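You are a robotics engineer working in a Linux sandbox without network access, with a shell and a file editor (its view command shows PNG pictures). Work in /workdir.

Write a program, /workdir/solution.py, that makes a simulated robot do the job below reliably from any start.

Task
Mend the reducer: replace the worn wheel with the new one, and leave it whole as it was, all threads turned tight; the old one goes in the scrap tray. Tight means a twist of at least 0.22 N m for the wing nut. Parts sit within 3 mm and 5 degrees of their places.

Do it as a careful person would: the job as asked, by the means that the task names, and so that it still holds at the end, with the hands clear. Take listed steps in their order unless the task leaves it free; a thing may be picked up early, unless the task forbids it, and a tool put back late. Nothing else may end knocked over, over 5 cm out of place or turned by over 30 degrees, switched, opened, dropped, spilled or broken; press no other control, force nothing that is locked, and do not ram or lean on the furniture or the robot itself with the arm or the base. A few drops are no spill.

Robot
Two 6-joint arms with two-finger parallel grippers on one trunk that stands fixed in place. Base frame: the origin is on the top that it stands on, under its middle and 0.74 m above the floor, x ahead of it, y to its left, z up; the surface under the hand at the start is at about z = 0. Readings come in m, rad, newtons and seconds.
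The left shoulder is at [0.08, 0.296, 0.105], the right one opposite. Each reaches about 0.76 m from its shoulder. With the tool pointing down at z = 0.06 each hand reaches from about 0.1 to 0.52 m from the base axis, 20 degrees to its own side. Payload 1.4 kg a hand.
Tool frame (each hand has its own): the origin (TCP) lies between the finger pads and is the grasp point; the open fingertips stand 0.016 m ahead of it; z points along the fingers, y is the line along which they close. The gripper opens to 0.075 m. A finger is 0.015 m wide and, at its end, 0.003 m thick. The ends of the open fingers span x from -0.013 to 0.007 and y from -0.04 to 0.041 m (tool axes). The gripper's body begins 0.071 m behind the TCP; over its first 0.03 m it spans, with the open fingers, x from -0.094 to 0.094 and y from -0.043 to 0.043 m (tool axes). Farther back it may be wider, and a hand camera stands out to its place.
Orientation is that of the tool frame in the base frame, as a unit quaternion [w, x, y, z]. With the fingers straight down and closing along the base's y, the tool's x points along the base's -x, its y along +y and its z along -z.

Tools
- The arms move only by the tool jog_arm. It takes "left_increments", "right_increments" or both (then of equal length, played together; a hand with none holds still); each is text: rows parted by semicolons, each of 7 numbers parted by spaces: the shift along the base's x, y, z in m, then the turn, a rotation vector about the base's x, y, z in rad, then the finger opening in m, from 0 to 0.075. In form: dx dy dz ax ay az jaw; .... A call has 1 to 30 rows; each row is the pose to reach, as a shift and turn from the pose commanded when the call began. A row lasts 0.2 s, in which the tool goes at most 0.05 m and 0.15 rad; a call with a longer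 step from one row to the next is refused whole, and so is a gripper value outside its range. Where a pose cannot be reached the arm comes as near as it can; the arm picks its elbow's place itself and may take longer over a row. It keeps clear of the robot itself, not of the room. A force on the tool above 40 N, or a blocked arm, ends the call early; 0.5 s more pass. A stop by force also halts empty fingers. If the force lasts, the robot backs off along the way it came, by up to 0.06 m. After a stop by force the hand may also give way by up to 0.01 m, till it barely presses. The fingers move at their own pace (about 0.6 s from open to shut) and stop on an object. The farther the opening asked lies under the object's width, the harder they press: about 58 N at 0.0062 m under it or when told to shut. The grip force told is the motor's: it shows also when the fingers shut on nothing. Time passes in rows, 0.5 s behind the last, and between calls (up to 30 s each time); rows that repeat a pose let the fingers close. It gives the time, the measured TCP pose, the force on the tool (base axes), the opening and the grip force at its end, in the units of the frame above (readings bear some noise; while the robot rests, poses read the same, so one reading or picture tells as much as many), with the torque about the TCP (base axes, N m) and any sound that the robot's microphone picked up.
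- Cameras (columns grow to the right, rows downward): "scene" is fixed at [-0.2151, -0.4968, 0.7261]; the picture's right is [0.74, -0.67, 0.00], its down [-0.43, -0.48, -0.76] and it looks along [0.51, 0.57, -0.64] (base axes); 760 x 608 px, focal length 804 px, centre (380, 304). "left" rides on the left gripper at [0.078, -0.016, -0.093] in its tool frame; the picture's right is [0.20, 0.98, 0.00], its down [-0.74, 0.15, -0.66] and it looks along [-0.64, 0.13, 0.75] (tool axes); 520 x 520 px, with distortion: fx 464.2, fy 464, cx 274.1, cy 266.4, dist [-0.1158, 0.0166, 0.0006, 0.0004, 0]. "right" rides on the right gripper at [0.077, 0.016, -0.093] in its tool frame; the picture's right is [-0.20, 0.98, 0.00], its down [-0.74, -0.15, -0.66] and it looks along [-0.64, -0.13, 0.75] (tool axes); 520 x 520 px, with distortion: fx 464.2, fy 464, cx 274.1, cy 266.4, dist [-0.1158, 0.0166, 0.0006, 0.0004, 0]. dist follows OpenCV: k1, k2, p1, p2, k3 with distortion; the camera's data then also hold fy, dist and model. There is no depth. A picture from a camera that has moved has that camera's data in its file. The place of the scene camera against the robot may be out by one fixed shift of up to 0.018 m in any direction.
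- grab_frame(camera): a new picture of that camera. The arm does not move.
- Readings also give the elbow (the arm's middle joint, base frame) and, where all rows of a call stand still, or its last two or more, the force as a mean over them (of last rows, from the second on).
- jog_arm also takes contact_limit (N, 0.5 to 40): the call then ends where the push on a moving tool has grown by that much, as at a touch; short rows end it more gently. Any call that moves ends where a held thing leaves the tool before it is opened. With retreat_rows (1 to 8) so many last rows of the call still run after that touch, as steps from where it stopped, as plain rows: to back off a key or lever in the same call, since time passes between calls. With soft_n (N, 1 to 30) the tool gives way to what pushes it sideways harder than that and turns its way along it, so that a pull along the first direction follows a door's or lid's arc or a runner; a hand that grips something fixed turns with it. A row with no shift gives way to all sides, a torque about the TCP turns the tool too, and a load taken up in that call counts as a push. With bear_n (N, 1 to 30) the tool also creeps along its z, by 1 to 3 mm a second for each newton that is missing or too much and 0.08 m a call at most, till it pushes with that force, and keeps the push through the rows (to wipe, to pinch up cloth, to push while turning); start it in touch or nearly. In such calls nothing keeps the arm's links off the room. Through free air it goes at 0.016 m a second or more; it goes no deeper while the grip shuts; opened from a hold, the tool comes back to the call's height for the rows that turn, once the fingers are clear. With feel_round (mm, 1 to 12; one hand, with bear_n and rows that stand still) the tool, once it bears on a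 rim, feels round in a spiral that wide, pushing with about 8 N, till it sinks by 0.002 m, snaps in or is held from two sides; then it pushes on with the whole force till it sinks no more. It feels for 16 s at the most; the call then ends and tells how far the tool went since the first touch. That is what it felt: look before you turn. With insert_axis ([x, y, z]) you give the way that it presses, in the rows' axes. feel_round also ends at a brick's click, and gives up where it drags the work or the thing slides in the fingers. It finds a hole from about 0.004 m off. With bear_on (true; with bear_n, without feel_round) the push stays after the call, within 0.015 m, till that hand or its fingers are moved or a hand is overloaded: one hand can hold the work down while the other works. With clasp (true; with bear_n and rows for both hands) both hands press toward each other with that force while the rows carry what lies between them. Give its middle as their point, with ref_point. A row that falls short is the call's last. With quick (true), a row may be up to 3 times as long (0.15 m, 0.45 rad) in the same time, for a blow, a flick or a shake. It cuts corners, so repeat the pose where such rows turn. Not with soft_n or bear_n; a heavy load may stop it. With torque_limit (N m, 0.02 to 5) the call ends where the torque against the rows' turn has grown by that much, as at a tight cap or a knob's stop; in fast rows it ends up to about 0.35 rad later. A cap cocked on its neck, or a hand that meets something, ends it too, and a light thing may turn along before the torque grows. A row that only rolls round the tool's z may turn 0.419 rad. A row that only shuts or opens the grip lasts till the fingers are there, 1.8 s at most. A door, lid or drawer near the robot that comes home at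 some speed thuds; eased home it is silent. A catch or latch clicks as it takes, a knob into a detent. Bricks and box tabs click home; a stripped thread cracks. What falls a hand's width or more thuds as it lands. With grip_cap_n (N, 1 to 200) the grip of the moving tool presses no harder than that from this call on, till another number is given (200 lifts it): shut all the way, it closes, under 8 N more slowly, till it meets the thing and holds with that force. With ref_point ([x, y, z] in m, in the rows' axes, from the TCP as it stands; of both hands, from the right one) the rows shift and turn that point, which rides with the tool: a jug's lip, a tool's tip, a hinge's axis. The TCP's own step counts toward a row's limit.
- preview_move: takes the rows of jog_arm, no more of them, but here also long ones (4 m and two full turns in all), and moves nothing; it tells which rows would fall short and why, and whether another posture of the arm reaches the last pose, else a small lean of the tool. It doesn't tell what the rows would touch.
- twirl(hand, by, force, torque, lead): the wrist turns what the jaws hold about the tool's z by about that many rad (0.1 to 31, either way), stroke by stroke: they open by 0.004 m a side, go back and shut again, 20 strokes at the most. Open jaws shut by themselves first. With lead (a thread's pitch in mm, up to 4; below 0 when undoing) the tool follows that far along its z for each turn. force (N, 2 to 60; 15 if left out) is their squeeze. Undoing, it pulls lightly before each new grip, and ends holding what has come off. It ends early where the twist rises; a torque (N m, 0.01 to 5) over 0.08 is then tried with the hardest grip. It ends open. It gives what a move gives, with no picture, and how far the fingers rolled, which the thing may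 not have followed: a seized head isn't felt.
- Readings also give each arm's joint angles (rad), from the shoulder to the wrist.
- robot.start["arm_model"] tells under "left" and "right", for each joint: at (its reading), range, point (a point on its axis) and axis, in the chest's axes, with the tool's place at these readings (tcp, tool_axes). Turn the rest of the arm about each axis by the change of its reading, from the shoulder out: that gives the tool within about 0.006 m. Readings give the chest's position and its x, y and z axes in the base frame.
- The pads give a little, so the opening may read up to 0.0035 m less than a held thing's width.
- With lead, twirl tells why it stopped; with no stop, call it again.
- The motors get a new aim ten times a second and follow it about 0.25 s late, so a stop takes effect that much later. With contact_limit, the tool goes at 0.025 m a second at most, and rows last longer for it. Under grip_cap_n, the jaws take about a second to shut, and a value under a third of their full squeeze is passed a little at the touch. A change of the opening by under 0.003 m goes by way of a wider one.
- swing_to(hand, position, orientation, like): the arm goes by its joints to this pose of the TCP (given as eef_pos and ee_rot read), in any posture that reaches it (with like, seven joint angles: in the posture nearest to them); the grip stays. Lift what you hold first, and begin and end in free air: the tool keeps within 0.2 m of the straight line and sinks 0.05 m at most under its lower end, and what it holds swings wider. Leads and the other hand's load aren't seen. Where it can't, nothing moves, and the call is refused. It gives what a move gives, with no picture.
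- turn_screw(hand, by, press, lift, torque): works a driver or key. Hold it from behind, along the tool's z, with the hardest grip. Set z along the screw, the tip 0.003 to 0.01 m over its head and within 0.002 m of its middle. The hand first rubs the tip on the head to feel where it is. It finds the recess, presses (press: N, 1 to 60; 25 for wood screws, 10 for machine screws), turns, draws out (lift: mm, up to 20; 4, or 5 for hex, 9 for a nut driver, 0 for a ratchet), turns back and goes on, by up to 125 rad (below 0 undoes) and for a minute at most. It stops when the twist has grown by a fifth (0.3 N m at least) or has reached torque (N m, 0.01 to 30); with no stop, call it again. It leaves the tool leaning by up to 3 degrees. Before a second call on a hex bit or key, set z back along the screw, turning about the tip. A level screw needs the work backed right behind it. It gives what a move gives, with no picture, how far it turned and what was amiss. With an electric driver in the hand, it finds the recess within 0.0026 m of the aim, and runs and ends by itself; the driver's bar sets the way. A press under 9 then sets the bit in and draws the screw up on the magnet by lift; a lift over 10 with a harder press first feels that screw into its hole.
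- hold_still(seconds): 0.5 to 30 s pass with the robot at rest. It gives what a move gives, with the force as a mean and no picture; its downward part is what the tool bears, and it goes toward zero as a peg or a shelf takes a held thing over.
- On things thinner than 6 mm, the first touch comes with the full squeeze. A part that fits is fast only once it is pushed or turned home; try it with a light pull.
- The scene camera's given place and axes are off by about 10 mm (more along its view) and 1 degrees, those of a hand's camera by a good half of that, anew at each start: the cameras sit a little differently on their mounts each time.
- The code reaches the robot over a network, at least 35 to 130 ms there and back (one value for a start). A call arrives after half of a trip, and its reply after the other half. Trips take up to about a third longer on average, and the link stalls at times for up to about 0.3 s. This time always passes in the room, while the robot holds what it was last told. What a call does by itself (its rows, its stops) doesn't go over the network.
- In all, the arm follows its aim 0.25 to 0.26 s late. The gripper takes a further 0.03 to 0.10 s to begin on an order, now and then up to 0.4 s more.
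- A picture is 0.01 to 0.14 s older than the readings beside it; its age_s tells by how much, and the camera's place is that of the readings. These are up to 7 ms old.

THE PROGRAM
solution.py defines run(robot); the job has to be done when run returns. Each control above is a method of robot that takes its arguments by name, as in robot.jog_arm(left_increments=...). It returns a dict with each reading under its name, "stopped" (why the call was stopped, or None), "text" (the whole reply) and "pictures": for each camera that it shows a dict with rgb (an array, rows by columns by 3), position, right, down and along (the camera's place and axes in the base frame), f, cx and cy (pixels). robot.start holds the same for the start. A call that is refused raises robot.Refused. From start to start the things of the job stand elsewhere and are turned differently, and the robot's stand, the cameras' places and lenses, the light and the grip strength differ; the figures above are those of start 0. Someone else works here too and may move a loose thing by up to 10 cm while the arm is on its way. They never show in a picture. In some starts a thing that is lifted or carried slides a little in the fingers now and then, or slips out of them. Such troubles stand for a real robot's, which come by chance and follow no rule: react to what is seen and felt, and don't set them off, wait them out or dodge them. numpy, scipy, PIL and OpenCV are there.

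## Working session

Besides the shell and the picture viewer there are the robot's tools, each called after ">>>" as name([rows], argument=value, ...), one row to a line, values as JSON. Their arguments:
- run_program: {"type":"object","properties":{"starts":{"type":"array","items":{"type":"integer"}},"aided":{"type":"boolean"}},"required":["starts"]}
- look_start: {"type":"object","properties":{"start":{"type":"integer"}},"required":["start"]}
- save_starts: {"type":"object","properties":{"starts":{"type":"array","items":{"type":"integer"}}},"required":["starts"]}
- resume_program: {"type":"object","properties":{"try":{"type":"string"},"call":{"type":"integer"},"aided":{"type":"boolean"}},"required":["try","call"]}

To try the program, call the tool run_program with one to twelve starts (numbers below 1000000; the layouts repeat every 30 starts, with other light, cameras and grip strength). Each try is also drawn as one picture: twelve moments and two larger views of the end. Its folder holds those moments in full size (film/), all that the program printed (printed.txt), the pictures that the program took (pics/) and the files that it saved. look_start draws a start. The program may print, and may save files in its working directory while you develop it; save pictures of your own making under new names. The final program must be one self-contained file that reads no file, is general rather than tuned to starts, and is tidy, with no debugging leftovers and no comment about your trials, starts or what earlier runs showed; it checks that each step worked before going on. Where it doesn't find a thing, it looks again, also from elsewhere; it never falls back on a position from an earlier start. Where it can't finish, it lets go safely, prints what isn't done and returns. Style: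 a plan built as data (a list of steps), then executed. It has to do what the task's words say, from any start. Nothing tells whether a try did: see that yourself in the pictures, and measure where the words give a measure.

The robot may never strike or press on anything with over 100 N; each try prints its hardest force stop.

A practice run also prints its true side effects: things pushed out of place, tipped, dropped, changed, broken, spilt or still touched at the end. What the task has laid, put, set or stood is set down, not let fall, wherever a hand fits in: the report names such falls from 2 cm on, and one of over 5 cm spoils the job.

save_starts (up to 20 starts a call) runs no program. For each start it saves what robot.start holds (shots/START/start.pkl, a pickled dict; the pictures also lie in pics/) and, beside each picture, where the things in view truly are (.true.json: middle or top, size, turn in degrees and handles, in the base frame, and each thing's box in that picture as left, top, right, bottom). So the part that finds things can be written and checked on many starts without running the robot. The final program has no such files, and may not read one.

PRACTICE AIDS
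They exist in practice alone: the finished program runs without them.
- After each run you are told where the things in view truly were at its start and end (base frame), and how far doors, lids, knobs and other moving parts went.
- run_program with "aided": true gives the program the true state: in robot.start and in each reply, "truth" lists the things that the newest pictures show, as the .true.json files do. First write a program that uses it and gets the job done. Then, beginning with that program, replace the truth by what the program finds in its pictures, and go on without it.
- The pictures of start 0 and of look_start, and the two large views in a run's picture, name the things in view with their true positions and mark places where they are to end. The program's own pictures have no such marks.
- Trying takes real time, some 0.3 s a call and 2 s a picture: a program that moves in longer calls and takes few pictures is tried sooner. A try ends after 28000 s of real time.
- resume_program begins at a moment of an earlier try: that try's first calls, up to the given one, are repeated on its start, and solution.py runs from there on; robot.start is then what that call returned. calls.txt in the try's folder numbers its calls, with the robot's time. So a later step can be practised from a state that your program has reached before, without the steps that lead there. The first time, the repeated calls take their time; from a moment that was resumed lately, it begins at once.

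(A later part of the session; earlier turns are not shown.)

```bash
cd /workdir && cp dev/final_056.py solution.py; python3 dev/slide2.py '059_*'; grep -E "trayfit|scrap tray|let_go +worn|TROUBLE" runs/059_start494/log.txt | sed -E 's/sc [0-9./]+ n[0-9]+//' | cut -c1-140 | tail -22
```

```text
runs/059_start161
 goal [180.8 134.4]
  way 68.4 hand [1.  3.6 5.5 7.7 9.7] side -2.7 eased [3.5 1. ] reducer [3.  0.5] yaw -2.1 left 65.4
  way 65.4 hand [1.2 3.6 4.8 6.5 8.6] side -2.8 eased [2.3 0.6] reducer [1.8 0.6] yaw -3.3 left 63.7
  way 63.7 hand [ 0.9  2.9  4.5  6.1 10. ] side -3.1 eased [ 3.9 -0.2] reducer [3.4 0.8] yaw -4.5 left 60.2
  way 60.2 hand [ 1.4  2.8  4.8  6.3 13.1] side -1.4 eased [7.4 1.8] reducer [6.  1.6] yaw -7.7 left 54.2
  way 54.2 hand [ 1.1  3.1  5.1  7.8 12.1] side -1.9 eased [5.6 1.5] reducer [4.3 1.8] yaw -10.1 left 50.0
  way 50.0 hand [0.4 2.8 4.7 6.4 9.3] side -3.3 eased [3.  0.2] reducer [2.2 0.5] yaw -10.5 left 47.8
  way 47.8 hand [ 2.   3.8  5.8  7.8 11.5] side -2.7 eased [5.2 0.8] reducer [ 3.1 -0.3] yaw -11.2 left 44.7
  way 44.7 hand [ 0.3  2.5  4.2  6.1 10. ] side -3.9 eased [ 3.5 -0.1] reducer [3.6 0.2] yaw -11.2 left 41.1
 goal [192.9 144.7]
  way 36.2 hand [0.8 2.  2.6 3.6] side -0.7 eased [ 0.6 -0. ] reducer [ 0.4 -0.9] yaw -11.0 left 35.8
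  way 35.8 hand [0.9 1.7 2.8 3.6] side -0.4 eased [0.5 0.2] reducer [ 0.4 -0.1] yaw -10.9 left 35.4
  way 35.4 hand [1.  1.9 3.  3.6] side -0.4 eased [ 0.8 -0.2] reducer [0.3 0. ] yaw -10.8 left 35.1
  way 35.1 hand [0.9 1.8 2.7 3.5] side -0.6 eased [0.3 0.1] reducer [ 0.5 -0.1] yaw -10.7 left 34.6
  way 34.6 hand [0.8 2.  2.8 3.2] side -0.8 eased [0.5 0. ] reducer [ 0.  -0.5] yaw -10.8 left 34.6
  way 34.6 hand [0.6 1.9 2.3 3.5] side -0.3 eased [0.5 0. ] reducer [0.4 0.2] yaw -10.6 left 34.2
  way 34.2 hand [0.7 1.9 2.6 3.3] side -0.0 eased [0.1 0.3] reducer [0.1 0.2] yaw -10.6 left 34.1
  way 34.1 hand [0.7 1.8 2.7 3.1] side -0.6 eased [0.3 0. ] reducer [ 0.2 -0.5] yaw -10.5 left 33.8
 goal [192.9 142. ]
  way 36.0 hand [0.6 1.8 2.6 3.4] side -0.4 eased [0.8 0.7] reducer [ 0.4 -0.1] yaw -10.6 left 35.5
  way 35.5 hand [0.9 1.9 2.8 3.4] side -1.1 eased [ 0.8 -0.8] reducer [ 0.5 -0.2] yaw -10.6 left 35.1
  way 35.1 hand [0.7 2.1 2.6 3.3] side -0.8 eased [ 0.4 -0.1] reducer [0.1 0.1] yaw -10.5 left 35.0
  way 35.0 hand [0.7 1.9 2.7 3.3] side -0.5 eased [ 0.6 -0.3] reducer [ 0.3 -0.1] yaw -10.4 left 34.7
  way 34.7 hand [1.  2.  2.8 3.5] side -0.3 eased [0.9 0.3] reducer [0.6 0.1] yaw -10.7 left 34.1
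  way 34.1 hand [0.7 1.5 2.2 3.1] side -0.3 eased [0.1 0.5] reducer [0.1 0.1] yaw -10.7 left 34.1
  way 34.1 hand [0.7 1.7 2.3 3.2] side -0.4 eased [0.4 0.4] reducer [0.5 0. ] yaw -10.8 left 33.6
  way 33.6 hand [0.9 1.9 2.5 3.3] side -0.1 eased [0.1 0.4] reducer [0.3 0.3] yaw -10.8 left 33.3
 goal [189.6 139.8]
  way 33.5 hand [0.9 2.  2.8 3.7] side -1.2 eased [0.5 0.2] reducer [ 0.4 -0.5] yaw -11.2 left 33.1
  way 33.1 hand [0.8 2.  3.  3.9] side -0.5 eased [1.1 0.7] reducer [0.9 0.1] yaw -11.6 left 32.1
  way 32.1 hand [0.8 1.7 2.8 3.7] side -0.9 eased [0.5 0.2] reducer [ 0.6 -0.1] yaw -12.0 left 31.5
  way 31.5 hand [0.9 2.  3.2 4.5] side -1.3 eased [1.  0.2] reducer [ 1.  -0.2] yaw -12.2 left 30.5
  way 30.5 hand [0.9 2.1 2.9 4. ] side -1.2 eased [0.7 0.2] reducer [-0.  -0.1] yaw -12.3 left 30.5
  way 30.5 hand [0.9 1.8 2.9 3.8] side -0.7 eased [0.4 0.3] reducer [0.1 0.3] yaw -12.4 left 30.4
  way 30.4 hand [0.8 2.  2.9 3.6] side -0.8 eased [ 0.5 -0.1] reducer [ 0.2 -0.2] yaw -12.5 left 30.2
  way 30.2 hand [0.6 1.9 2.4 3.8] side -1.0 eased [0.4 0.6] reducer [ 0.4 -0.2] yaw -12.6 left 29.7
 goal [195.4 145.9]
  way 28.1 hand [1.1 1.8 2.9 4.6] side 1.8 eased [1.9 0.4] reducer [1.1 1.3] yaw -11.8 left 27.0
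  way 27.0 hand [0.7 1.7 2.7 3.8] side 1.1 eased [1. 0.] reducer [ 0.5 -0. ] yaw -11.4 left 26.5
  way 26.5 hand [0.8 1.4 2.4 3.7] side 1.2 eased [0.7 0.2] reducer [0.4 0. ] yaw -11.1 left 26.1
  way 26.1 hand [0.6 1.7 2.5 3.3] side 1.1 eased [0.5 0.1] reducer [0.3 0.1] yaw -10.9 left 25.8
  way 25.8 hand [0.6 1.3 2.3 3.6] side 1.2 eased [0.6 0.2] reducer [ 0.7 -0.2] yaw -10.7 left 25.1
  way 25.1 hand [0.8 1.9 2.7 3.8] side 1.3 eased [0.5 0.6] reducer [0.6 0.4] yaw -10.4 left 24.4
  way 24.4 hand [0.8 1.6 2.5 3.8] side 0.9 eased [0.9 0.3] reducer [ 0.6 -0.1] yaw -10.1 left 23.9
  way 23.9 hand [0.5 2.  2.9 4. ] side 1.2 eased [0.8 0. ] reducer [0.5 0.2] yaw -10.0 left 23.4
 goal [189.9 138.4]
  way 27.0 hand [ 0.8  2.   3.1  5.  15.  19. ] side -2.6 eased [15.8 -1.9] reducer [15.8 -2.9] yaw -10.4 left 11.6
  way 11.6 hand [0.1 1.2 1.8 2.4 2.9 3.3 3.8] side 0.0 eased [1.  0.5] reducer [ 0.3 -0.2] yaw -10.3 left 11.3
  way 11.3 hand [0.4 1.5 1.6 2.  2.8 3.2 3.7] side -0.3 eased [ 1.4 -0.8] reducer [0.6 0.1] yaw -9.8 left 10.7
  way 10.7 hand [0.5 1.3 1.8 2.5 2.9 3.  3.4] side 0.2 eased [0.6 0.5] reducer [ 0.1 -0.2] yaw -9.9 left 10.6
  way 10.6 hand [0.1 1.2 1.6 1.8 2.3 2.8 3.3] side 0.3 eased [ 0.6 -0.4] reducer [ 0.4 -0.2] yaw -10.0 left 10.2
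  way 10.2 hand [-0.1  0.8  1.2  1.8  2.4  2.6  3.2] side 0.2 eased [ 0.4 -0.5] reducer [0.2 0.4] yaw -9.9 left 10.0
  way 10.0 hand [0.2 0.7 1.2 1.6 2.  2.4 2.8] side -0.0 eased [0.2 0.5] reducer [ 0.1 -0.3] yaw -9.9 left 9.9
 goal [160.8 199.4]
  way 58.1 hand [ 1.9  5.5  9.  12.5 16.6] side -7.4 eased [ 5. -7.] reducer [ 3.4 -5.6] yaw -4.5 left 55.1
  way 55.1 hand [ 1.8  2.5  3.7  7.2 10.4] side -0.9 eased [4.7 1.3] reducer [4.5 0.3] yaw -7.7 left 50.5
  way 50.5 hand [ 2.1  5.4  8.4 11.8 15.8] side -6.9 eased [ 4.3 -6.9] reducer [ 1.8 -5.3] yaw -2.5 left 49.0
  way 49.0 hand [ 1.8  4.6  7.5 10.8 14.2] side -5.5 eased [ 3.  -5.5] reducer [ 1.4 -5. ] yaw 1.8 left 47.9
  way 47.9 hand [1.8 2.3 3.1 4.9] side 0.1 eased [1.  0.8] reducer [ 1.6 -0.5] yaw 1.0 left 46.3
  way 46.3 hand [1.8 2.5 3.2 4.7] side -0.1 eased [0.6 0.2] reducer [0.7 0.2] yaw 0.7 left 45.6
  way 45.6 hand [1.7 2.4 3.2 5. ] side -0.5 eased [1.5 0.4] reducer [ 1.1 -0.3] yaw 0.1 left 44.6
 goal [160.8 199.4]
  way 44.1 hand [1.9 2.6 3.6 4.4] side -0.5 eased [0.3 0.2] reducer [0.3 0.6] yaw 0.0 left 43.9
  way 43.9 hand [1.6 2.5 3.5 4.5] side 0.0 eased [0.5 0.6] reducer [ 0.4 -0. ] yaw -0.2 left 43.5
  way 43.5 hand [2.1 2.8 3.6 4.2] side -0.2 eased [0.5 0.5] reducer [-0.   0.1] yaw -0.2 left 43.5
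  way 43.5 hand [1.7 2.4 3.3 4.4] side -1.0 eased [ 0.7 -0.3] reducer [ 0.4 -0.2] yaw -0.5 left 43.2
  way 43.2 hand [1.9 2.8 3.6 4.7] side -0.3 eased [0.6 0.2] reducer [0.5 0.2] yaw -0.4 left 42.7
  way 42.7 hand [2.  2.8 3.4 4.3] side -0.4 eased [0.4 0. ] reducer [-0.1 -0. ] yaw -0.4 left 42.8
  way 42.8 hand [ 1.3  4.2  7.  10.5 13.2] side -3.8 eased [ 1.9 -3.4] reducer [-0.2 -3. ] yaw 2.0 left 43.1
 goal [160.8 199.4]
  way 42.4 hand [2.  2.3 3.3 4.2] side 0.1 eased [0.3 0.4] reducer [0.2 0.8] yaw 1.7 left 42.1
  way 42.1 hand [1.8 2.5 3.3 4.2] side 0.3 eased [0.4 0.3] reducer [0. 0.] yaw 1.6 left 42.1
  way 42.1 hand [2.  2.5 3.6 4.3] side 0.3 eased [0.6 0.6] reducer [ 0.1 -0.3] yaw 1.7 left 42.0
  way 42.0 hand [1.6 2.7 3.4 4.2] side 0.2 eased [0.4 0.6] reducer [ 0.2 -0.2] yaw 1.7 left 41.8
  way 41.8 hand [1.9 2.8 3.5 4.2] side 0.6 eased [0.1 0.6] reducer [0.1 0.4] yaw 1.6 left 41.7
  way 41.7 hand [1.8 2.4 3.3 4.2] side 0.2 eased [0.6 0.2] reducer [-0.1  0.2] yaw 1.6 left 41.8
  way 41.8 hand [1.9 2.5 3.3 4.4] side 0.3 eased [0.6 0.5] reducer [ 0.4 -0.4] yaw 1.5 left 41.4
 goal [160.8 199.4]
  way 41.3 hand [2.  2.6 3.2 4.2] side 0.5 eased [ 0.5 -0.1] reducer [0.2 0.6] yaw 1.3 left 41.1
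  way 41.1 hand [1.6 2.4 3.2 3.9] side 0.3 eased [0.6 0.6] reducer [ 0.  -0.6] yaw 1.4 left 41.1
  way 41.1 hand [1.6 2.7 3.3 4.2] side 0.4 eased [0.5 0.6] reducer [0.2 0.4] yaw 1.4 left 40.9
  way 40.9 hand [1.6 2.6 3.3 4. ] side 0.3 eased [0.3 0.3] reducer [0. 0.] yaw 1.4 left 40.9
  way 40.9 hand [1.8 2.8 3.4 4.1] side 0.1 eased [0.5 0.4] reducer [-0.1 -0.1] yaw 1.4 left 40.9
  way 40.9 hand [1.8 2.5 3.2 4.2] side 0.8 eased [0.7 0.8] reducer [0.3 0.3] yaw 1.3 left 40.7
  way 40.7 hand [1.7 2.3 3.1 4.2] side 0.4 eased [0.4 0.3] reducer [ 0.1 -0.4] yaw 1.4 left 40.6
 goal [160.8 199.4]
  way 40.5 hand [1.6 2.3 3.2 4.1] side -0.0 eased [0.6 0.4] reducer [-0.  -0.1] yaw 1.3 left 40.5
  way 40.5 hand [2.  2.7 3.3 3.9] side 0.2 eased [ 0.4 -0. ] reducer [ 0.1 -0. ] yaw 1.4 left 40.4
  way 40.4 hand [1.8 2.4 3.3 4.1] side 0.5 eased [0.4 0.6] reducer [0.2 0.5] yaw 1.2 left 40.2
  way 40.2 hand [2.  2.7 3.4 4.2] side -0.1 eased [0.5 0.2] reducer [0.1 0.2] yaw 1.1 left 40.1
  way 40.1 hand [1.7 2.3 3.2 4.1] side 0.3 eased [0.3 0.3] reducer [ 0.  -0.1] yaw 1.1 left 40.1
  way 40.1 hand [1.6 2.3 3.2 4.1] side 0.0 eased [0.4 0.1] reducer [ 0.1 -0.6] yaw 1.3 left 40.0
  way 40.0 hand [1.7 2.5 3.2 4.2] side 0.6 eased [0.3 0.1] reducer [0.1 0.6] yaw 1.1 left 39.9
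 goal [160.8 199.4]
  way 40.2 hand [1.8 2.4 3.3 3.9] side 0.2 eased [0.3 0.3] reducer [ 0.1 -0.3] yaw 1.2 left 40.0
  way 40.0 hand [1.7 2.4 3.2 4.3] side 0.3 eased [0.5 0.2] reducer [0.4 0.1] yaw 1.2 left 39.7
  way 39.7 hand [1.8 2.4 3.  3.8] side 0.4 eased [ 0.3 -0.1] reducer [-0.2  0.4] yaw 1.0 left 39.9
  way 39.9 hand [1.8 2.4 3.5 4.2] side 0.1 eased [ 0.4 -0. ] reducer [0.2 0.1] yaw 1.0 left 39.7
  way 39.7 hand [1.8 2.5 3.5 4.2] side -0.1 eased [ 0.3 -0. ] reducer [ 0.2 -0.4] yaw 1.1 left 39.5
  way 39.5 hand [2.  2.4 3.7 4.2] side 0.0 eased [ 0.6 -0. ] reducer [-0.1  0.3] yaw 0.9 left 39.6
  way 39.6 hand [1.6 2.6 3.2 3.9] side 0.1 eased [0.2 0.2] reducer [-0.1  0.1] yaw 1.0 left 39.7
 goal [160.8 199.4]
  way 39.6 hand [2.  2.4 3.4 4.2] side -0.1 eased [0.6 0.3] reducer [ 0.3 -0.6] yaw 1.2 left 39.3
  way 39.3 hand [1.9 2.8 3.3 4.2] side 0.7 eased [ 0.3 -0. ] reducer [0.1 0.6] yaw 0.9 left 39.2
  way 39.2 hand [1.9 2.8 3.2 4.4] side 0.0 eased [0.7 0. ] reducer [ 0.3 -0.7] yaw 1.1 left 39.0
  way 39.0 hand [1.4 2.2 3.1 4.1] side 0.5 eased [0.3 0.3] reducer [-0.1  0.6] yaw 1.0 left 39.0
  way 39.0 hand [1.6 2.6 3.6 4.3] side 0.1 eased [0.4 0.1] reducer [ 0.1 -0.5] yaw 1.1 left 39.0
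  way 39.0 hand [1.9 2.6 3.3 4.2] side 0.4 eased [0.2 0.2] reducer [0.1 0.4] yaw 0.9 left 38.9
  way 38.9 hand [1.7 2.6 3.3 4.4] side 0.1 eased [0.9 0.4] reducer [ 0.3 -0.1] yaw 0.6 left 38.6
 goal [160.8 199.4]
  way 38.7 hand [1.7 2.4 3.2 4.2] side 0.3 eased [0.2 0.5] reducer [0.2 0.2] yaw 0.7 left 38.5
  way 38.5 hand [1.7 2.5 3.2 3.9] side -0.1 eased [ 0.3 -0.4] reducer [ 0.  -0.4] yaw 0.9 left 38.5
  way 38.5 hand [1.5 2.3 3.  3.7] side 0.2 eased [-0.  -0.1] reducer [-0.2  0.6] yaw 0.6 left 38.7
  way 38.7 hand [1.8 2.5 3.5 4. ] side 0.1 eased [ 0.1 -0.2] reducer [ 0.2 -0.2] yaw 0.7 left 38.5
  way 38.5 hand [1.7 2.6 3.2 4.4] side 0.2 eased [0.4 0.2] reducer [0.4 0.2] yaw 0.5 left 38.1
  way 38.1 hand [2.  2.6 3.3 4. ] side -0.0 eased [0.4 0.1] reducer [-0.1 -0.6] yaw 0.7 left 38.2
  way 38.2 hand [1.8 2.4 3.2 4.2] side 0.5 eased [ 0.4 -0.1] reducer [0.1 0.6] yaw 0.6 left 38.0
 goal [160.8 199.4]
  way 38.1 hand [2.  2.7 3.5 4.4] side 0.3 eased [0.8 0. ] reducer [ 0.4 -0.1] yaw 0.6 left 37.8
  way 37.8 hand [1.8 2.6 3.1 4.2] side -0.4 eased [ 0.4 -0.4] reducer [0. 0.] yaw 0.7 left 37.8
  way 37.8 hand [1.8 2.6 3.5 4.4] side 0.4 eased [0.8 0.4] reducer [ 0.1 -0.2] yaw 0.9 left 37.7
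  way 37.7 hand [1.7 2.4 3.1 3.9] side 0.4 eased [ 0.3 -0.1] reducer [0.1 0.6] yaw 0.5 left 37.6
  way 37.6 hand [1.8 2.5 3.4 4.2] side 0.3 eased [ 0.4 -0.5] reducer [ 0.1 -0.1] yaw 0.5 left 37.5
  way 37.5 hand [1.5 2.1 2.9 3.8] side -0.1 eased [0.2 0.1] reducer [-0.1 -0.4] yaw 0.7 left 37.7
  way 37.7 hand [1.8 2.5 3.5 4.2] side 0.6 eased [0.4 0.4] reducer [0.4 0.4] yaw 0.4 left 37.3
runs/059_start191
 goal [180.3 134.6]
  way 68.2 hand [1.5 3.2 5.6 8.  9.8] side -2.2 eased [3.1 1.6] reducer [3.  0.3] yaw -2.3 left 65.1
  way 65.1 hand [ 1.4  3.4  5.2  7.1 11. ] side -2.6 eased [5.3 0.4] reducer [4.4 1. ] yaw -4.0 left 60.8
  way 60.8 hand [ 1.4  2.7  4.4  6.2 10.9] side -2.9 eased [4.9 0.2] reducer [4.1 0.9] yaw -5.6 left 56.7
  way 56.7 hand [ 1.1  2.8  4.7  7.6 13.4] side -1.4 eased [7.4 1.8] reducer [6.2 1.6] yaw -9.3 left 50.5
  way 50.5 hand [ 1.3  3.1  5.6  7.2 12.4] side -2.6 eased [6.1 0.7] reducer [4.5 1.6] yaw -10.7 left 46.0
  way 46.0 hand [ 1.6  3.4  5.4  7.4 11.6] side -2.2 eased [4.8 1.4] reducer [ 3.1 -0.6] yaw -11.8 left 42.9
  way 42.9 hand [ 1.3  3.6  5.8  7.  12. ] side -2.6 eased [5.4 0.5] reducer [3.7 1.1] yaw -12.2 left 39.2
  way 39.2 hand [ 1.9  4.   5.7  7.2 12.3] side -2.3 eased [5.6 1.4] reducer [ 3.5 -0. ] yaw -12.4 left 35.8
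 goal [188.9 139.8]
  way 33.7 hand [1.2 2.2 2.8 3.8] side -1.0 eased [0.6 0. ] reducer [ 0.9 -1. ] yaw -12.8 left 32.8
  way 32.8 hand [0.7 2.1 2.7 3.1] side -0.7 eased [0.3 0.4] reducer [-0.  -0.1] yaw -12.8 left 32.9
  way 32.9 hand [0.7 1.8 2.3 3.3] side -1.0 eased [0.3 0.2] reducer [ 0.3 -0.4] yaw -12.8 left 32.6
  way 32.6 hand [0.8 2.1 2.7 4. ] side -0.8 eased [1.2 0.5] reducer [0.7 0.1] yaw -13.2 left 31.9
  way 31.9 hand [1.1 2.1 2.7 3.6] side -0.6 eased [0.9 0.3] reducer [0.3 0.1] yaw -13.5 left 31.6
  way 31.6 hand [1.1 2.3 3.2 3.8] side -0.5 eased [0.8 0.2] reducer [ 0.5 -0.2] yaw -13.3 left 31.1
  way 31.1 hand [0.6 1.7 2.6 3.4] side -0.5 eased [0.4 0.6] reducer [0.1 0. ] yaw -13.6 left 31.0
  way 31.0 hand [0.8 1.5 2.4 3.5] side -0.7 eased [0.5 0.3] reducer [ 0.3 -0.1] yaw -13.6 left 30.8
 goal [189.  141.7]
  way 29.3 hand [0.7 2.  2.7 3.8] side -0.8 eased [ 0.9 -0.2] reducer [ 0.6 -0.6] yaw -13.7 left 28.7
  way 28.7 hand [0.9 2.3 2.8 4. ] side -0.7 eased [0.9 0.1] reducer [ 0.6 -0.2] yaw -13.3 left 28.1
  way 28.1 hand [0.7 1.9 2.7 3.4] side -0.0 eased [0.5 0.5] reducer [-0.1  0.3] yaw -13.2 left 28.3
  way 28.3 hand [0.8 2.1 2.5 3.3] side -0.5 eased [0.6 0.2] reducer [ 0.3 -0.2] yaw -13.2 left 28.0
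  way 28.0 hand [0.7 2.  2.6 3.4] side -0.5 eased [0.5 0.2] reducer [0.4 0.3] yaw -13.0 left 27.6
  way 27.6 hand [1.  2.2 2.7 3.5] side -0.4 eased [0.6 0.1] reducer [ 0.  -0.1] yaw -13.1 left 27.6
  way 27.6 hand [0.7 2.1 2.7 3.8] side -0.2 eased [1.  0.7] reducer [ 0.5 -0.2] yaw -13.2 left 27.1
  way 27.1 hand [0.8 1.7 2.5 3.3] side 0.0 eased [0.3 0.8] reducer [0.3 0.3] yaw -13.2 left 26.8
 goal [190.1 139.6]
  way 29.2 hand [0.6 1.9 2.4 3. ] side -0.1 eased [0.3 0.5] reducer [-0.1  0.2] yaw -13.2 left 29.3
  way 29.3 hand [0.9 2.  2.8 3.5] side -0.7 eased [ 0.6 -0.1] reducer [ 0.4 -0.1] yaw -13.2 left 28.9
  way 28.9 hand [1.  2.2 3.  4. ] side -0.8 eased [ 1. -0.] reducer [ 0.5 -0.1] yaw -13.1 left 28.4
  way 28.4 hand [0.9 2.1 2.5 3.6] side -0.1 eased [0.7 0.5] reducer [ 0.1 -0.1] yaw -13.2 left 28.3
  way 28.3 hand [1.1 2.  2.7 3.8] side -0.9 eased [1.  0.1] reducer [ 0.4 -0.6] yaw -12.8 left 28.0
  way 28.0 hand [0.9 1.6 2.5 3.5] side -0.3 eased [0.6 0.3] reducer [0.3 0.3] yaw -12.8 left 27.7
  way 27.7 hand [0.6 1.6 2.3 3.2] side -0.3 eased [ 0.2 -0.1] reducer [-0.1 -0.2] yaw -12.7 left 27.8
  way 27.8 hand [0.9 1.8 2.7 3.5] side -0.4 eased [0.7 0. ] reducer [ 0.4 -0.4] yaw -12.7 left 27.4
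 goal [190.2 142.6]
  way 24.9 hand [0.7 1.6 2.3 3.1] side -0.1 eased [ 0.5 -0.3] reducer [0.1 0.3] yaw -12.3 left 24.8
  way 24.8 hand [1.1 1.7 2.9 3.5] side -0.9 eased [ 1.  -1.1] reducer [ 0.5 -0.5] yaw -12.2 left 24.3
  way 24.3 hand [0.7 1.5 2.2 3.3] side -0.1 eased [ 0.5 -0.2] reducer [0.5 0.2] yaw -11.8 left 23.8
  way 23.8 hand [0.5 1.6 2.4 3.4] side 0.3 eased [0.4 0.6] reducer [0.4 0.1] yaw -11.8 left 23.4
< truncated lines 170-368 >
...3.9] side 1.5 eased [0.8 0.1] reducer [0.5 0.1] yaw -10.4 left 17.4
  way 17.4 hand [0.6 1.5 2.3 2.7 3.6] side 0.6 eased [ 0.6 -0.7] reducer [ 0.2 -0.1] yaw -10.4 left 17.3
  way 17.3 hand [0.9 1.9 2.3 2.8 3.8] side 1.2 eased [0.8 0.3] reducer [0.4 0.5] yaw -10.3 left 16.9
  way 16.9 hand [0.5 1.8 2.2 2.7 3.8] side 0.4 eased [ 0.8 -0.1] reducer [ 0.2 -0.7] yaw -10.4 left 16.7
  way 16.7 hand [0.4 1.4 2.1 3.1 4. ] side 1.3 eased [ 0.5 -0.9] reducer [0.4 1.2] yaw -10.2 left 16.3
 goal [160.6 198.8]
  way 50.3 hand [2.8 3.9 5.9 7.8 9.4] side -3.3 eased [ 2.4 -1.4] reducer [1.2 0.1] yaw -10.2 left 49.1
  way 49.1 hand [ 2.9  4.1  5.9  7.9 10. ] side -3.4 eased [ 2.4 -1.2] reducer [0.5 0. ] yaw -10.4 left 48.5
  way 48.5 hand [ 2.3  5.8  8.9 13.5 17.8 23.6] side -8.1 eased [ 9.4 -8.6] reducer [ 6.2 -6.8] yaw -4.4 left 42.9
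  way 42.9 hand [2.1 2.4 3.3 5.3 8. ] side -1.7 eased [2.8 0.6] reducer [3.2 0.1] yaw -6.8 left 39.7
  way 39.7 hand [2.3 3.  3.8 5.6 8.8] side -1.5 eased [3.5 0.2] reducer [2.6 0.6] yaw -8.7 left 37.1
  way 37.1 hand [ 3.   3.9  5.1  6.6 10.2] side -1.8 eased [4.2 0.6] reducer [ 3.1 -0.5] yaw -9.6 left 34.1
  way 34.1 hand [2.8 3.4 4.7 6.3 7.8] side -2.7 eased [2.1 0. ] reducer [1.  0.3] yaw -10.5 left 33.1
 goal [160.6 198.8]
  way 32.2 hand [ 2.1  5.5  8.6 12.1 15.5] side -6.3 eased [ 3.9 -8. ] reducer [ 0.9 -5.1] yaw -5.9 left 31.7
  way 31.7 hand [1.9 2.6 3.3 4.9] side -0.9 eased [ 1.2 -0.4] reducer [1.1 0.1] yaw -6.7 left 30.6
  way 30.6 hand [2.2 3.2 3.9 5.8 6.8] side -0.9 eased [2.5 0.2] reducer [1.8 0.1] yaw -7.8 left 28.8
  way 28.8 hand [3.1 3.7 4.4 5.1] side -0.8 eased [ 1.2 -0.1] reducer [ 0.4 -0. ] yaw -8.0 left 28.5
  way 28.5 hand [2.6 3.5 4.4 5.1] side -0.7 eased [1.3 0.2] reducer [ 0.2 -0.1] yaw -8.0 left 28.3
  way 28.3 hand [2.1 3.  3.6 4.6] side -1.2 eased [ 0.8 -0.5] reducer [0.2 0.2] yaw -8.1 left 28.1
  way 28.1 hand [2.8 3.6 4.2 5.2] side -1.1 eased [ 1.4 -0.8] reducer [0. 0.] yaw -8.1 left 28.1
 goal [160.6 198.8]
 goal [160.6 198.8]
  way 27.0 hand [2.  2.6 3.3 4.4] side -0.6 eased [0.5 0.1] reducer [0.3 1.1] yaw -8.6 left 26.7
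  way 26.7 hand [2.7 3.5 4.2 5.1] side -0.7 eased [ 1.5 -0.3] reducer [-0.1 -0.4] yaw -8.5 left 26.8
  way 26.8 hand [2.7 3.5 4.1 5. ] side -1.3 eased [ 0.9 -0.3] reducer [0.2 0.2] yaw -8.7 left 26.6
  way 26.6 hand [2.3 2.8 3.6 4.5] side -0.8 eased [ 0.8 -0.3] reducer [ 0.  -0.4] yaw -8.7 left 26.6
  way 26.6 hand [2.2 3.1 3.7 4.5] side -0.6 eased [0.9 0.1] reducer [0.1 0.2] yaw -8.9 left 26.5
  way 26.5 hand [2.9 3.5 4.4 5.1] side -1.0 eased [ 1.4 -0.4] reducer [-0.   0.1] yaw -8.9 left 26.5
  way 26.5 hand [2.4 3.1 3.8 4.7] side -1.2 eased [ 0.6 -0.4] reducer [ 0.2 -0.4] yaw -8.7 left 26.4
 goal [160.6 198.8]
  way 25.4 hand [ 1.8  5.   8.1 10.7 13.9] side -5.2 eased [ 2.9 -6.4] reducer [ 0.1 -5.6] yaw -4.3 left 25.9
  way 25.9 hand [2.  2.8 3.6 5. ] side 1.4 eased [ 1.3 -0.1] reducer [1.4 0.8] yaw -3.2 left 24.5
  way 24.5 hand [1.8 2.6 4.3 6.6 7.3] side 1.4 eased [6.4 0.6] reducer [ 3.4 -0.5] yaw -1.4 left 21.1 BARRED
  way 21.1 hand [ 1.6  4.8  7.1  9.5 11.8 13.5] side -1.3 eased [ 2.  -2.2] reducer [-0.1 -3.4] yaw 0.8 left 21.5
  way 21.5 hand [1.5 2.6 4.1 6.7 7.9] side 2.0 eased [ 3.2 -1.1] reducer [4.  0.5] yaw 2.6 left 17.5
  way 17.5 hand [1.8 2.4 2.8 4.5 5.6] side 1.9 eased [ 1.4 -0.1] reducer [ 1.2 -0.3] yaw 3.6 left 16.2
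  way 16.2 hand [1.5 2.1 2.9 4.  5.1 6.4] side 2.7 eased [ 1.2 -0. ] reducer [ 0.6 -0.9] yaw 5.2 left 15.7
 goal [160.6 198.8]
  way 13.4 hand [2.2 3.  3.5 4.  5.4 6.3 7.1] side 2.9 eased [1.9 0.5] reducer [ 1.9 -0.3] yaw 8.3 left 11.5
  way 11.5 hand [2.  2.6 2.9 3.7 4.6 5.6 6.4 7.1] side 3.1 eased [1.6 0.1] reducer [ 0.6 -0.4] yaw 9.2 left 10.9
  way 10.9 hand [2.1 2.9 3.2 3.7 4.7 5.5 6.3 7. ] side 3.4 eased [1.7 0.8] reducer [0.8 0.2] yaw 9.4 left 10.1
  way 10.1 hand [2.4 2.7 3.1 4.  5.1 5.4 6.1 6.9 7.2] side 3.5 eased [1. 1.] reducer [ 0.3 -0.1] yaw 9.7 left 9.9
 goal [160.6 198.8]
  way 9.6 hand [2.4 2.7 3.1 3.6 4.6 5.6 6.6 7.4 8.2 8.4] side 3.3 eased [1.6 0.8] reducer [1.3 1.2] yaw 9.9 left 8.4
  way 8.4 hand [2.  2.5 2.8 3.4 3.7 4.4 4.8 5.7 6.2 6.2] side 3.1 eased [3.9 1.8] reducer [-0.2 -0.9] yaw 10.0 left 8.6 BARRED
  way 8.6 hand [ 1.4  3.5  5.1  6.1  7.7  8.4  9.1 10.2 10.8 11.  11.6 12.1] side 2.4 eased [4.2 5.6] reducer [2.3 4.4] yaw 6.3 left 7.7
  way 7.7 hand [1.5 2.  2.7 3.  4.5 5.3 5.6 5.6] side 0.1 eased [5.1 0.5] reducer [2.  0.9] yaw 4.1 left 5.8 BARRED
  way 5.8 hand [1.  1.4 1.7 2.5 3.2 4.2 5.  6.1 6.6 7.1 7.6 7.8 8.5] side -0.0 eased [0.7 1.7] reducer [-0.4  0.5] yaw 3.7 left 6.2
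  way 6.2 hand [1.2 2.6 4.5 5.1 6.2 6.7 7.2 7.4 8.1 8.7] side -0.2 eased [3.7 1.5] reducer [4.5 0.3] yaw 1.4 left 1.7
runs/059_start491
 goal [181.1 134.1]
  way 68.3 hand [ 0.9  3.5  5.8  8.1 12. ] side -2.0 eased [6.  0.8] reducer [5.8 0.3] yaw -2.5 left 62.5
  way 62.5 hand [ 1.1  3.1  4.4  7.1 11.2] side -2.5 eased [5.1 0.7] reducer [4.6 0.6] yaw -4.4 left 57.9
  way 57.9 hand [ 0.5  2.5  4.1  5.7 14.6] side -0.3 eased [8.7 2.8] reducer [7.7 2.3] yaw -9.4 left 50.3
  way 50.3 hand [ 1.7  4.4  6.3  7.9 12.2] side -2.5 eased [5.9 1. ] reducer [3.2 0.5] yaw -11.0 left 47.1
  way 47.1 hand [ 1.5  3.9  5.9  7.5 11.2] side -2.4 eased [4.9 1.2] reducer [3.  0.8] yaw -11.3 left 44.1
  way 44.1 hand [ 1.4  3.9  5.9  7.6 10.5] side -2.3 eased [3.7 1.4] reducer [1.7 0.1] yaw -12.0 left 42.3
  way 42.3 hand [ 0.8  3.5  4.8  6.9 11.3] side -3.4 eased [ 5.  -0.2] reducer [ 3.8 -0.5] yaw -11.7 left 38.6
  way 38.6 hand [1.3 3.2 5.1 6.6 9.6] side -2.6 eased [3.1 0.9] reducer [1.9 0.1] yaw -11.7 left 36.7
 goal [193.5 145. ]
  way 32.2 hand [0.9 1.5 2.6 3.3] side -0.5 eased [0.2 0.1] reducer [ 0.2 -0.2] yaw -11.5 left 32.0
  way 32.0 hand [0.6 1.8 2.7 3.9] side 0.1 eased [1.3 0.6] reducer [ 0.8 -0.1] yaw -11.2 left 31.2
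  way 31.2 hand [1.3 2.2 2.8 3.4] side -0.3 eased [ 0.7 -0.2] reducer [ 0.4 -0.1] yaw -11.1 left 30.7
  way 30.7 hand [0.6 2.  2.6 3.5] side 0.1 eased [1.1 0.1] reducer [ 0.4 -0.1] yaw -11.0 left 30.3
  way 30.3 hand [0.8 1.9 2.5 3.6] side 0.0 eased [0.6 0.8] reducer [0.3 0.4] yaw -10.8 left 30.0
  way 30.0 hand [0.8 1.9 2.6 3.5] side -0.4 eased [ 1.1 -0.6] reducer [ 0.3 -0.6] yaw -10.5 left 29.7
  way 29.7 hand [0.5 1.6 2.5 3.6] side -0.1 eased [ 1.  -0.5] reducer [ 0.5 -0. ] yaw -10.4 left 29.2
  way 29.2 hand [0.6 1.6 2.3 3.2] side -0.5 eased [ 0.2 -0.3] reducer [ 0.2 -0.3] yaw -10.5 left 29.0
 goal [184.9 137.3]
  way 31.7 hand [ 0.9  2.4  3.6  6.4 12.5] side -2.3 eased [ 8.4 -0.5] reducer [ 8.6 -0.8] yaw -11.8 left 23.1
  way 23.1 hand [0.7 2.  3.2 4.6] side -1.3 eased [1.3 0.3] reducer [ 0.3 -0. ] yaw -12.3 left 22.8
  way 22.8 hand [0.7 1.9 3.1 4. ] side -1.3 eased [0.5 0. ] reducer [ 0.2 -0.4] yaw -12.6 left 22.6
  way 22.6 hand [0.8 1.9 3.3 4.4] side -0.9 eased [0.9 0.8] reducer [ 0.7 -0.2] yaw -12.9 left 21.9
  way 21.9 hand [ 0.7  2.   3.3  4.4 12.6] side -2.7 eased [ 9.3 -1.2] reducer [ 8.8 -1.8] yaw -13.3 left 13.3
  way 13.3 hand [0.3 1.4 2.1 2.6 2.9 3.4] side -0.1 eased [0.5 0.3] reducer [0. 0.] yaw -13.5 left 13.3
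  way 13.3 hand [0.  1.4 1.9 2.5 3.1 3.6] side -0.5 eased [0.5 0.3] reducer [0.1 0. ] yaw -13.2 left 13.1
  way 13.1 hand [0.2 1.3 1.8 2.3 2.7 3.1] side -0.5 eased [-0.   0.6] reducer [-0.2 -0.6] yaw -13.3 left 13.3
 goal [161.1 199.1]
  way 53.1 hand [ 3.4  4.5  5.9  8.5 10.1] side -3.9 eased [ 2.3 -2. ] reducer [ 0.7 -1.4] yaw -13.1 left 52.4
  way 52.4 hand [2.  2.7 4.3 6.7 9. ] side -3.9 eased [ 1.5 -1.5] reducer [ 0.8 -0.5] yaw -12.6 left 51.6
  way 51.6 hand [2.4 3.9 5.8 7.3 9.6] side -2.9 eased [ 1.6 -0.3] reducer [ 0.1 -0.3] yaw -12.4 left 51.5
  way 51.5 hand [ 2.3  5.6  9.1 13.6 17.1] side -7.2 eased [ 6.1 -8.2] reducer [ 2.7 -6.9] yaw -6.3 left 49.3
  way 49.3 hand [2.5 3.4 4.7 7.  9.5] side -2.0 eased [3.9 0.8] reducer [ 3.2 -0.5] yaw -8.2 left 46.0
  way 46.0 hand [ 1.9  4.7  8.5 12.1 15.3] side -6.4 eased [ 4.  -6.2] reducer [ 1.3 -4.6] yaw -4.3 left 45.0
  way 45.0 hand [ 1.3  4.4  7.8 11.  14.4] side -4.9 eased [ 2.7 -4.9] reducer [ 1.3 -5.1] yaw 0.3 left 44.0
 goal [161.1 199.1]
  way 43.4 hand [1.6 2.5 3.2 4.2] side -0.2 eased [0.3 0.9] reducer [0.1 0.1] yaw 0.2 left 43.3
  way 43.3 hand [2.  3.1 3.6 4.6] side -0.3 eased [0.6 0.1] reducer [0.3 0.1] yaw 0.2 left 43.0
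  way 43.0 hand [1.5 2.6 3.3 4.2] side -0.1 eased [0.3 0.1] reducer [ 0.  -0.4] yaw 0.3 left 43.0
  way 43.0 hand [2.  2.7 3.5 4.4] side -0.1 eased [0.3 0.2] reducer [0.1 0.3] yaw 0.1 left 42.8
  way 42.8 hand [1.9 2.6 3.6 4.1] side -0.4 eased [0.3 0.2] reducer [0.1 0.1] yaw 0.1 left 42.8
  way 42.8 hand [2.3 3.  4.  4.7] side -0.1 eased [0.7 0.2] reducer [0.3 0.2] yaw 0.1 left 42.5
  way 42.5 hand [1.7 2.3 3.2 4.2] side 0.1 eased [0.  0.5] reducer [-0.1  0.1] yaw 0.1 left 42.6
 goal [161.1 199.1]
  way 42.5 hand [1.9 2.5 3.2 4.4] side -0.6 eased [ 0.4 -0.2] reducer [ 0.2 -0.3] yaw 0.1 left 42.3
  way 42.3 hand [1.9 2.8 3.6 4.5] side -0.4 eased [0.4 0. ] reducer [ 0.2 -0.1] yaw 0.3 left 42.1
  way 42.1 hand [1.8 2.5 3.4 4.4] side -0.1 eased [0.2 0.5] reducer [ 0.1 -0.5] yaw 0.4 left 42.0
  way 42.0 hand [2.2 3.  3.6 4.2] side -0.5 eased [0.8 0. ] reducer [0.1 0.4] yaw 0.2 left 41.9
  way 41.9 hand [2.  2.6 3.5 4.2] side -0.7 eased [ 0.5 -0.2] reducer [-0.2 -0.2] yaw 0.3 left 42.1
  way 42.1 hand [1.8 2.7 3.3 4. ] side 0.2 eased [-0.   0.1] reducer [-0.   0.3] yaw 0.1 left 42.1
  way 42.1 hand [1.8 2.8 3.8 4.5] side 0.1 eased [0.8 0.5] reducer [ 0.4 -0.1] yaw 0.1 left 41.8
 goal [161.1 199.1]
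  way 41.8 hand [1.8 2.7 3.3 5.2 7.2] side -0.3 eased [2.8 0.6] reducer [ 3.  -0.6] yaw -0.9 left 38.8
  way 38.8 hand [ 1.8  4.7  7.7 10.5 14. ] side -3.7 eased [ 2.3 -3.7] reducer [-1.  -2.9] yaw 1.7 left 39.8
  way 39.8 hand [1.8 2.6 3.3 4.2] side 0.8 eased [ 0.7 -0. ] reducer [ 0.6 -0.1] yaw 1.5 left 39.2
  way 39.2 hand [1.7 2.6 3.3 4. ] side 0.8 eased [0.6 0.2] reducer [-0.1  0.5] yaw 1.3 left 39.3
  way 39.3 hand [2.  2.7 3.5 4.6] side 0.7 eased [0.6 0.1] reducer [ 0.4 -0.2] yaw 1.4 left 38.8
  way 38.8 hand [1.1 2.1 2.9 3.7] side -0.3 eased [-0.2 -0.1] reducer [-0.5 -0.5] yaw 1.5 left 39.4
  way 39.4 hand [1.8 2.4 3.1 4. ] side 0.7 eased [0.5 0.7] reducer [0.2 0.1] yaw 1.6 left 39.1
 goal [161.1 199.1]
  way 39.0 hand [1.9 2.5 3.3 4.4] side 1.0 eased [0.6 0.2] reducer [0.4 0.1] yaw 1.4 left 38.7
  way 38.7 hand [1.8 2.4 3.3 4. ] side 0.3 eased [0.1 0.6] reducer [-0.1 -0.8] yaw 1.5 left 38.8
  way 38.8 hand [1.7 2.4 3.4 4. ] side 0.2 eased [0.4 0.2] reducer [0. 0.] yaw 1.5 left 38.8
  way 38.8 hand [2.  2.6 3.4 4. ] side 0.8 eased [0.4 0.5] reducer [-0.1  0.6] yaw 1.4 left 38.9
  way 38.9 hand [1.6 2.1 3.  3.8] side 1.1 eased [0.2 0.2] reducer [0.1 0.1] yaw 1.3 left 38.8
  way 38.8 hand [2.1 2.8 3.3 4.4] side 0.1 eased [ 0.9 -0.1] reducer [ 0.5 -0.8] yaw 1.4 left 38.4
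  way 38.4 hand [2.1 3.  3.6 4.6] side 0.9 eased [0.6 0.1] reducer [0.2 1.1] yaw 1.1 left 38.2
 goal [161.1 199.1]
  way 38.1 hand [1.6 2.6 3.2 4. ] side 0.7 eased [ 0.7 -0.2] reducer [-0.2  0.6] yaw 1.1 left 38.3
  way 38.3 hand [1.7 2.6 3.  4. ] side 0.3 eased [0.  0.4] reducer [ 0.1 -1. ] yaw 1.4 left 38.2
  way 38.2 hand [2.1 2.9 3.6 4.2] side 1.1 eased [0.6 0.8] reducer [-0.   1.1] yaw 1.1 left 38.2
  way 38.2 hand [2.  2.5 3.3 4.3] side 0.7 eased [1.  0.3] reducer [ 0.3 -0.1] yaw 1.1 left 37.9
  way 37.9 hand [1.2 2.5 3.2 3.7] side 0.2 eased [ 0.1 -0. ] reducer [-0.4 -0.7] yaw 1.1 left 38.4
  way 38.4 hand [1.9 2.8 3.2 4.3] side 1.0 eased [0.6 0.2] reducer [0.5 0.8] yaw 0.9 left 37.8
  way 37.8 hand [1.8 2.7 3.2 4.1] side 0.1 eased [0.8 0.1] reducer [ 0.3 -0.6] yaw 1.1 left 37.5
 goal [161.1 199.1]
  way 37.6 hand [2.1 2.6 3.8 4.3] side 0.1 eased [ 0.8 -0.2] reducer [ 0.3 -0.4] yaw 1.0 left 37.3
  way 37.3 hand [1.8 2.5 3.5 4.2] side 0.2 eased [ 0.6 -0.1] reducer [0.1 0.1] yaw 1.0 left 37.2
  way 37.2 hand [1.7 2.2 3.2 4. ] side -0.2 eased [0.6 0.3] reducer [-0.  -0.6] yaw 1.2 left 37.2
  way 37.2 hand [1.3 2.1 3.1 3.9] side 0.1 eased [ 0.3 -0.7] reducer [0.  0.4] yaw 0.9 left 37.2
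  way 37.2 hand [1.7 2.5 3.3 4. ] side 0.6 eased [0.5 0.1] reducer [ 0.1 -0.1] yaw 1.0 left 37.1
  way 37.1 hand [1.8 2.1 3.2 3.9] side 0.1 eased [0.5 0.1] reducer [0. 0.] yaw 1.0 left 37.1
  way 37.1 hand [2.  3.1 3.8 4.5] side 0.4 eased [1.1 0.5] reducer [ 0.3 -0.5] yaw 1.1 left 36.8
 goal [161.1 199.1]
  way 36.8 hand [1.6 2.4 3.2 3.9] side 0.6 eased [0.5 0.5] reducer [-0.  -0.3] yaw 0.9 left 36.9
  way 36.9 hand [1.6 2.3 3.1 4.2] side 0.8 eased [0.2 0.2] reducer [ 0.1 -0. ] yaw 0.9 left 36.7
  way 36.7 hand [1.7 2.6 3.  3.9] side 0.5 eased [0.4 0.3] reducer [-0.1  0.2] yaw 0.9 left 36.8
  way 36.8 hand [1.7 2.8 3.5 4.4] side 0.4 eased [0.5 0.6] reducer [ 0.4 -0.4] yaw 0.9 left 36.4
  way 36.4 hand [1.4 2.4 3.1 3.7] side 0.4 eased [0.1 0.6] reducer [-0.4  0.1] yaw 1.0 left 36.7
  way 36.7 hand [1.6 2.4 3.4 4. ] side 1.1 eased [ 0.3 -0.2] reducer [0.2 0.7] yaw 0.7 left 36.6
  way 36.6 hand [1.8 2.4 3.4 4.3] side 0.3 eased [0.6 0.1] reducer [ 0.3 -0.9] yaw 0.9 left 36.2
 goal [161.1 199.1]
  way 36.4 hand [1.8 2.7 3.6 4.4] side 0.3 eased [0.3 0.6] reducer [ 0.5 -0.6] yaw 1.0 left 35.9
  way 35.9 hand [1.9 2.8 3.5 4.3] side 0.8 eased [ 0.4 -0.2] reducer [0.  0.7] yaw 0.6 left 35.9
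  way 35.9 hand [1.8 2.7 3.4 4.4] side 0.4 eased [ 0.4 -0. ] reducer [0.2 0.1] yaw 0.7 left 35.7
  way 35.7 hand [2.1 2.7 3.6 4.2] side 0.0 eased [0.4 0.4] reducer [-0.1 -0.8] yaw 0.9 left 35.8
  way 35.8 hand [1.6 2.1 3.  3.5] side 0.1 eased [0.1 0.1] reducer [-0.3  0.4] yaw 0.7 left 36.1
  way 36.1 hand [1.6 2.1 2.9 3.9] side -0.1 eased [ 0.3 -0.3] reducer [ 0.3 -0.4] yaw 0.7 left 35.7
  way 35.7 hand [2.  2.7 3.3 4.4] side 0.1 eased [ 0.2 -0.2] reducer [0.1 0.1] yaw 0.7 left 35.6
runs/059_start494
[35 45s] ===== 3 find the scrap tray
[35 45s] find scrap tray ...
[68 90s]   trayfit 0.67 n285 [ 274.4 -277.5   -9.7] y-61.2 l0.1
[68 90s]   trayfit 0.67 n285 [ 274.4 -277.5   -9.7] y-61.2 l0.1
[68 90s]  recognise True  scrap tray [ 271.5 -277.8   -5. ] y-61.2 l0.0 TRUE [247 -281 0] y-61.0 l0
[68 90s] find True scrap tray [ 271.5 -277.8   -5. ] y-61.2 l0.0
[244 384s] ===== 9 put the worn wheel in the scrap tray
[244 384s] find scrap tray ...
[247 389s]   trayfit 0.73 n276 [ 261.6 -276.3    1.5] y-60.8 l0.2
[247 389s]   trayfit 0.73 n276 [ 261.6 -276.3    1.5] y-60.8 l0.2
[247 389s]  recognise True  scrap tray [ 261.5 -276.2    1.5] y-60.8 l0.0 TRUE [247 -281 0] y-61.0 l0
[247 389s] find True scrap tray [ 261.5 -276.2    1.5] y-60.8 l0.0
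[276 422s]  let_go  worn wheel [124.    8.    0.6] y-9.9 l0.0
[289 432s] next_leg cost 4.0 grip 80 goal [ 261.5 -276.2    5.5] y-70.8 l0.0 scrap tray worn wheel [124.4   9.   -0.3] y-10.5 l0.0
[301 448s]   trayfit 0.54 n212 [ 232.3 -293.5    2. ] y-60.9 l0.2
[301 448s]   trayfit 0.73 n229 [ 261.6 -277.3    1.8] y-60.9 l0.2
[301 448s]  recognise True  scrap tray [ 261.6 -277.2    1.8] y-60.9 l0.0 TRUE [247 -281 0] y-61.0 l0
[306 454s]  let_go  worn wheel [ 264.4 -276.6    5.6] y-70.7 l0.0
```

```bash
cd /workdir && cp dev/src_056/*.py src/ && cat src/*.py > solution.py && cmp solution.py dev/final_056.py && cmp solution.py runs/058_start518/solution.py && echo "identical to the validated file"; grep -c -E "truth|pickle|open\(" solution.py
```

```text
identical to the validated file
0
```

>>> run_program(starts=[519])

```text
start 519: the program ran to its end; ended at 773 s after 552 calls; force stops 0; side effects: none; picture: runs/060_start519/film.png
truly, at the start (base frame, m): keyed shaft middle [0.22, 0.15, 0.047], turned -180.0 degrees; new wheel middle [0.098, 0.16, 0.016], turned 131.0 degrees; side cover middle [0.22, 0.15, 0.061], turned -90.0 degrees; wing nut middle [0.18, 0.19, 0.069], turned -90.0 degrees; wing nut middle [0.26, 0.11, 0.069], turned -90.0 degrees; scrap tray top [0.177, -0.079, 0.004], turned 141.0 degrees; leaflet middle [0.503, 0.209, 0.133], turned -104.0 degrees; reducer housing middle [0.227, 0.14, 0.036], turned -90.0 degrees; scrap tray middle [0.177, -0.079, 0.018], turned 141.0 degrees
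truly, at the end (base frame, m): keyed shaft middle [0.22, 0.15, 0.047], turned 180.0 degrees; side cover middle [0.22, 0.15, 0.061], turned -90.0 degrees; wing nut middle [0.18, 0.19, 0.069], turned -85.0 degrees; wing nut middle [0.26, 0.11, 0.069], turned -86.0 degrees; worn wheel middle [0.175, -0.081, 0.02], turned 151.0 degrees; scrap tray top [0.177, -0.079, 0.004], turned 141.0 degrees; reducer housing middle [0.227, 0.14, 0.036], turned -90.0 degrees; scrap tray middle [0.177, -0.079, 0.018], turned 141.0 degrees; leaflet middle [0.503, 0.209, 0.133], turned -104.0 degrees
The reducer is mended.
```

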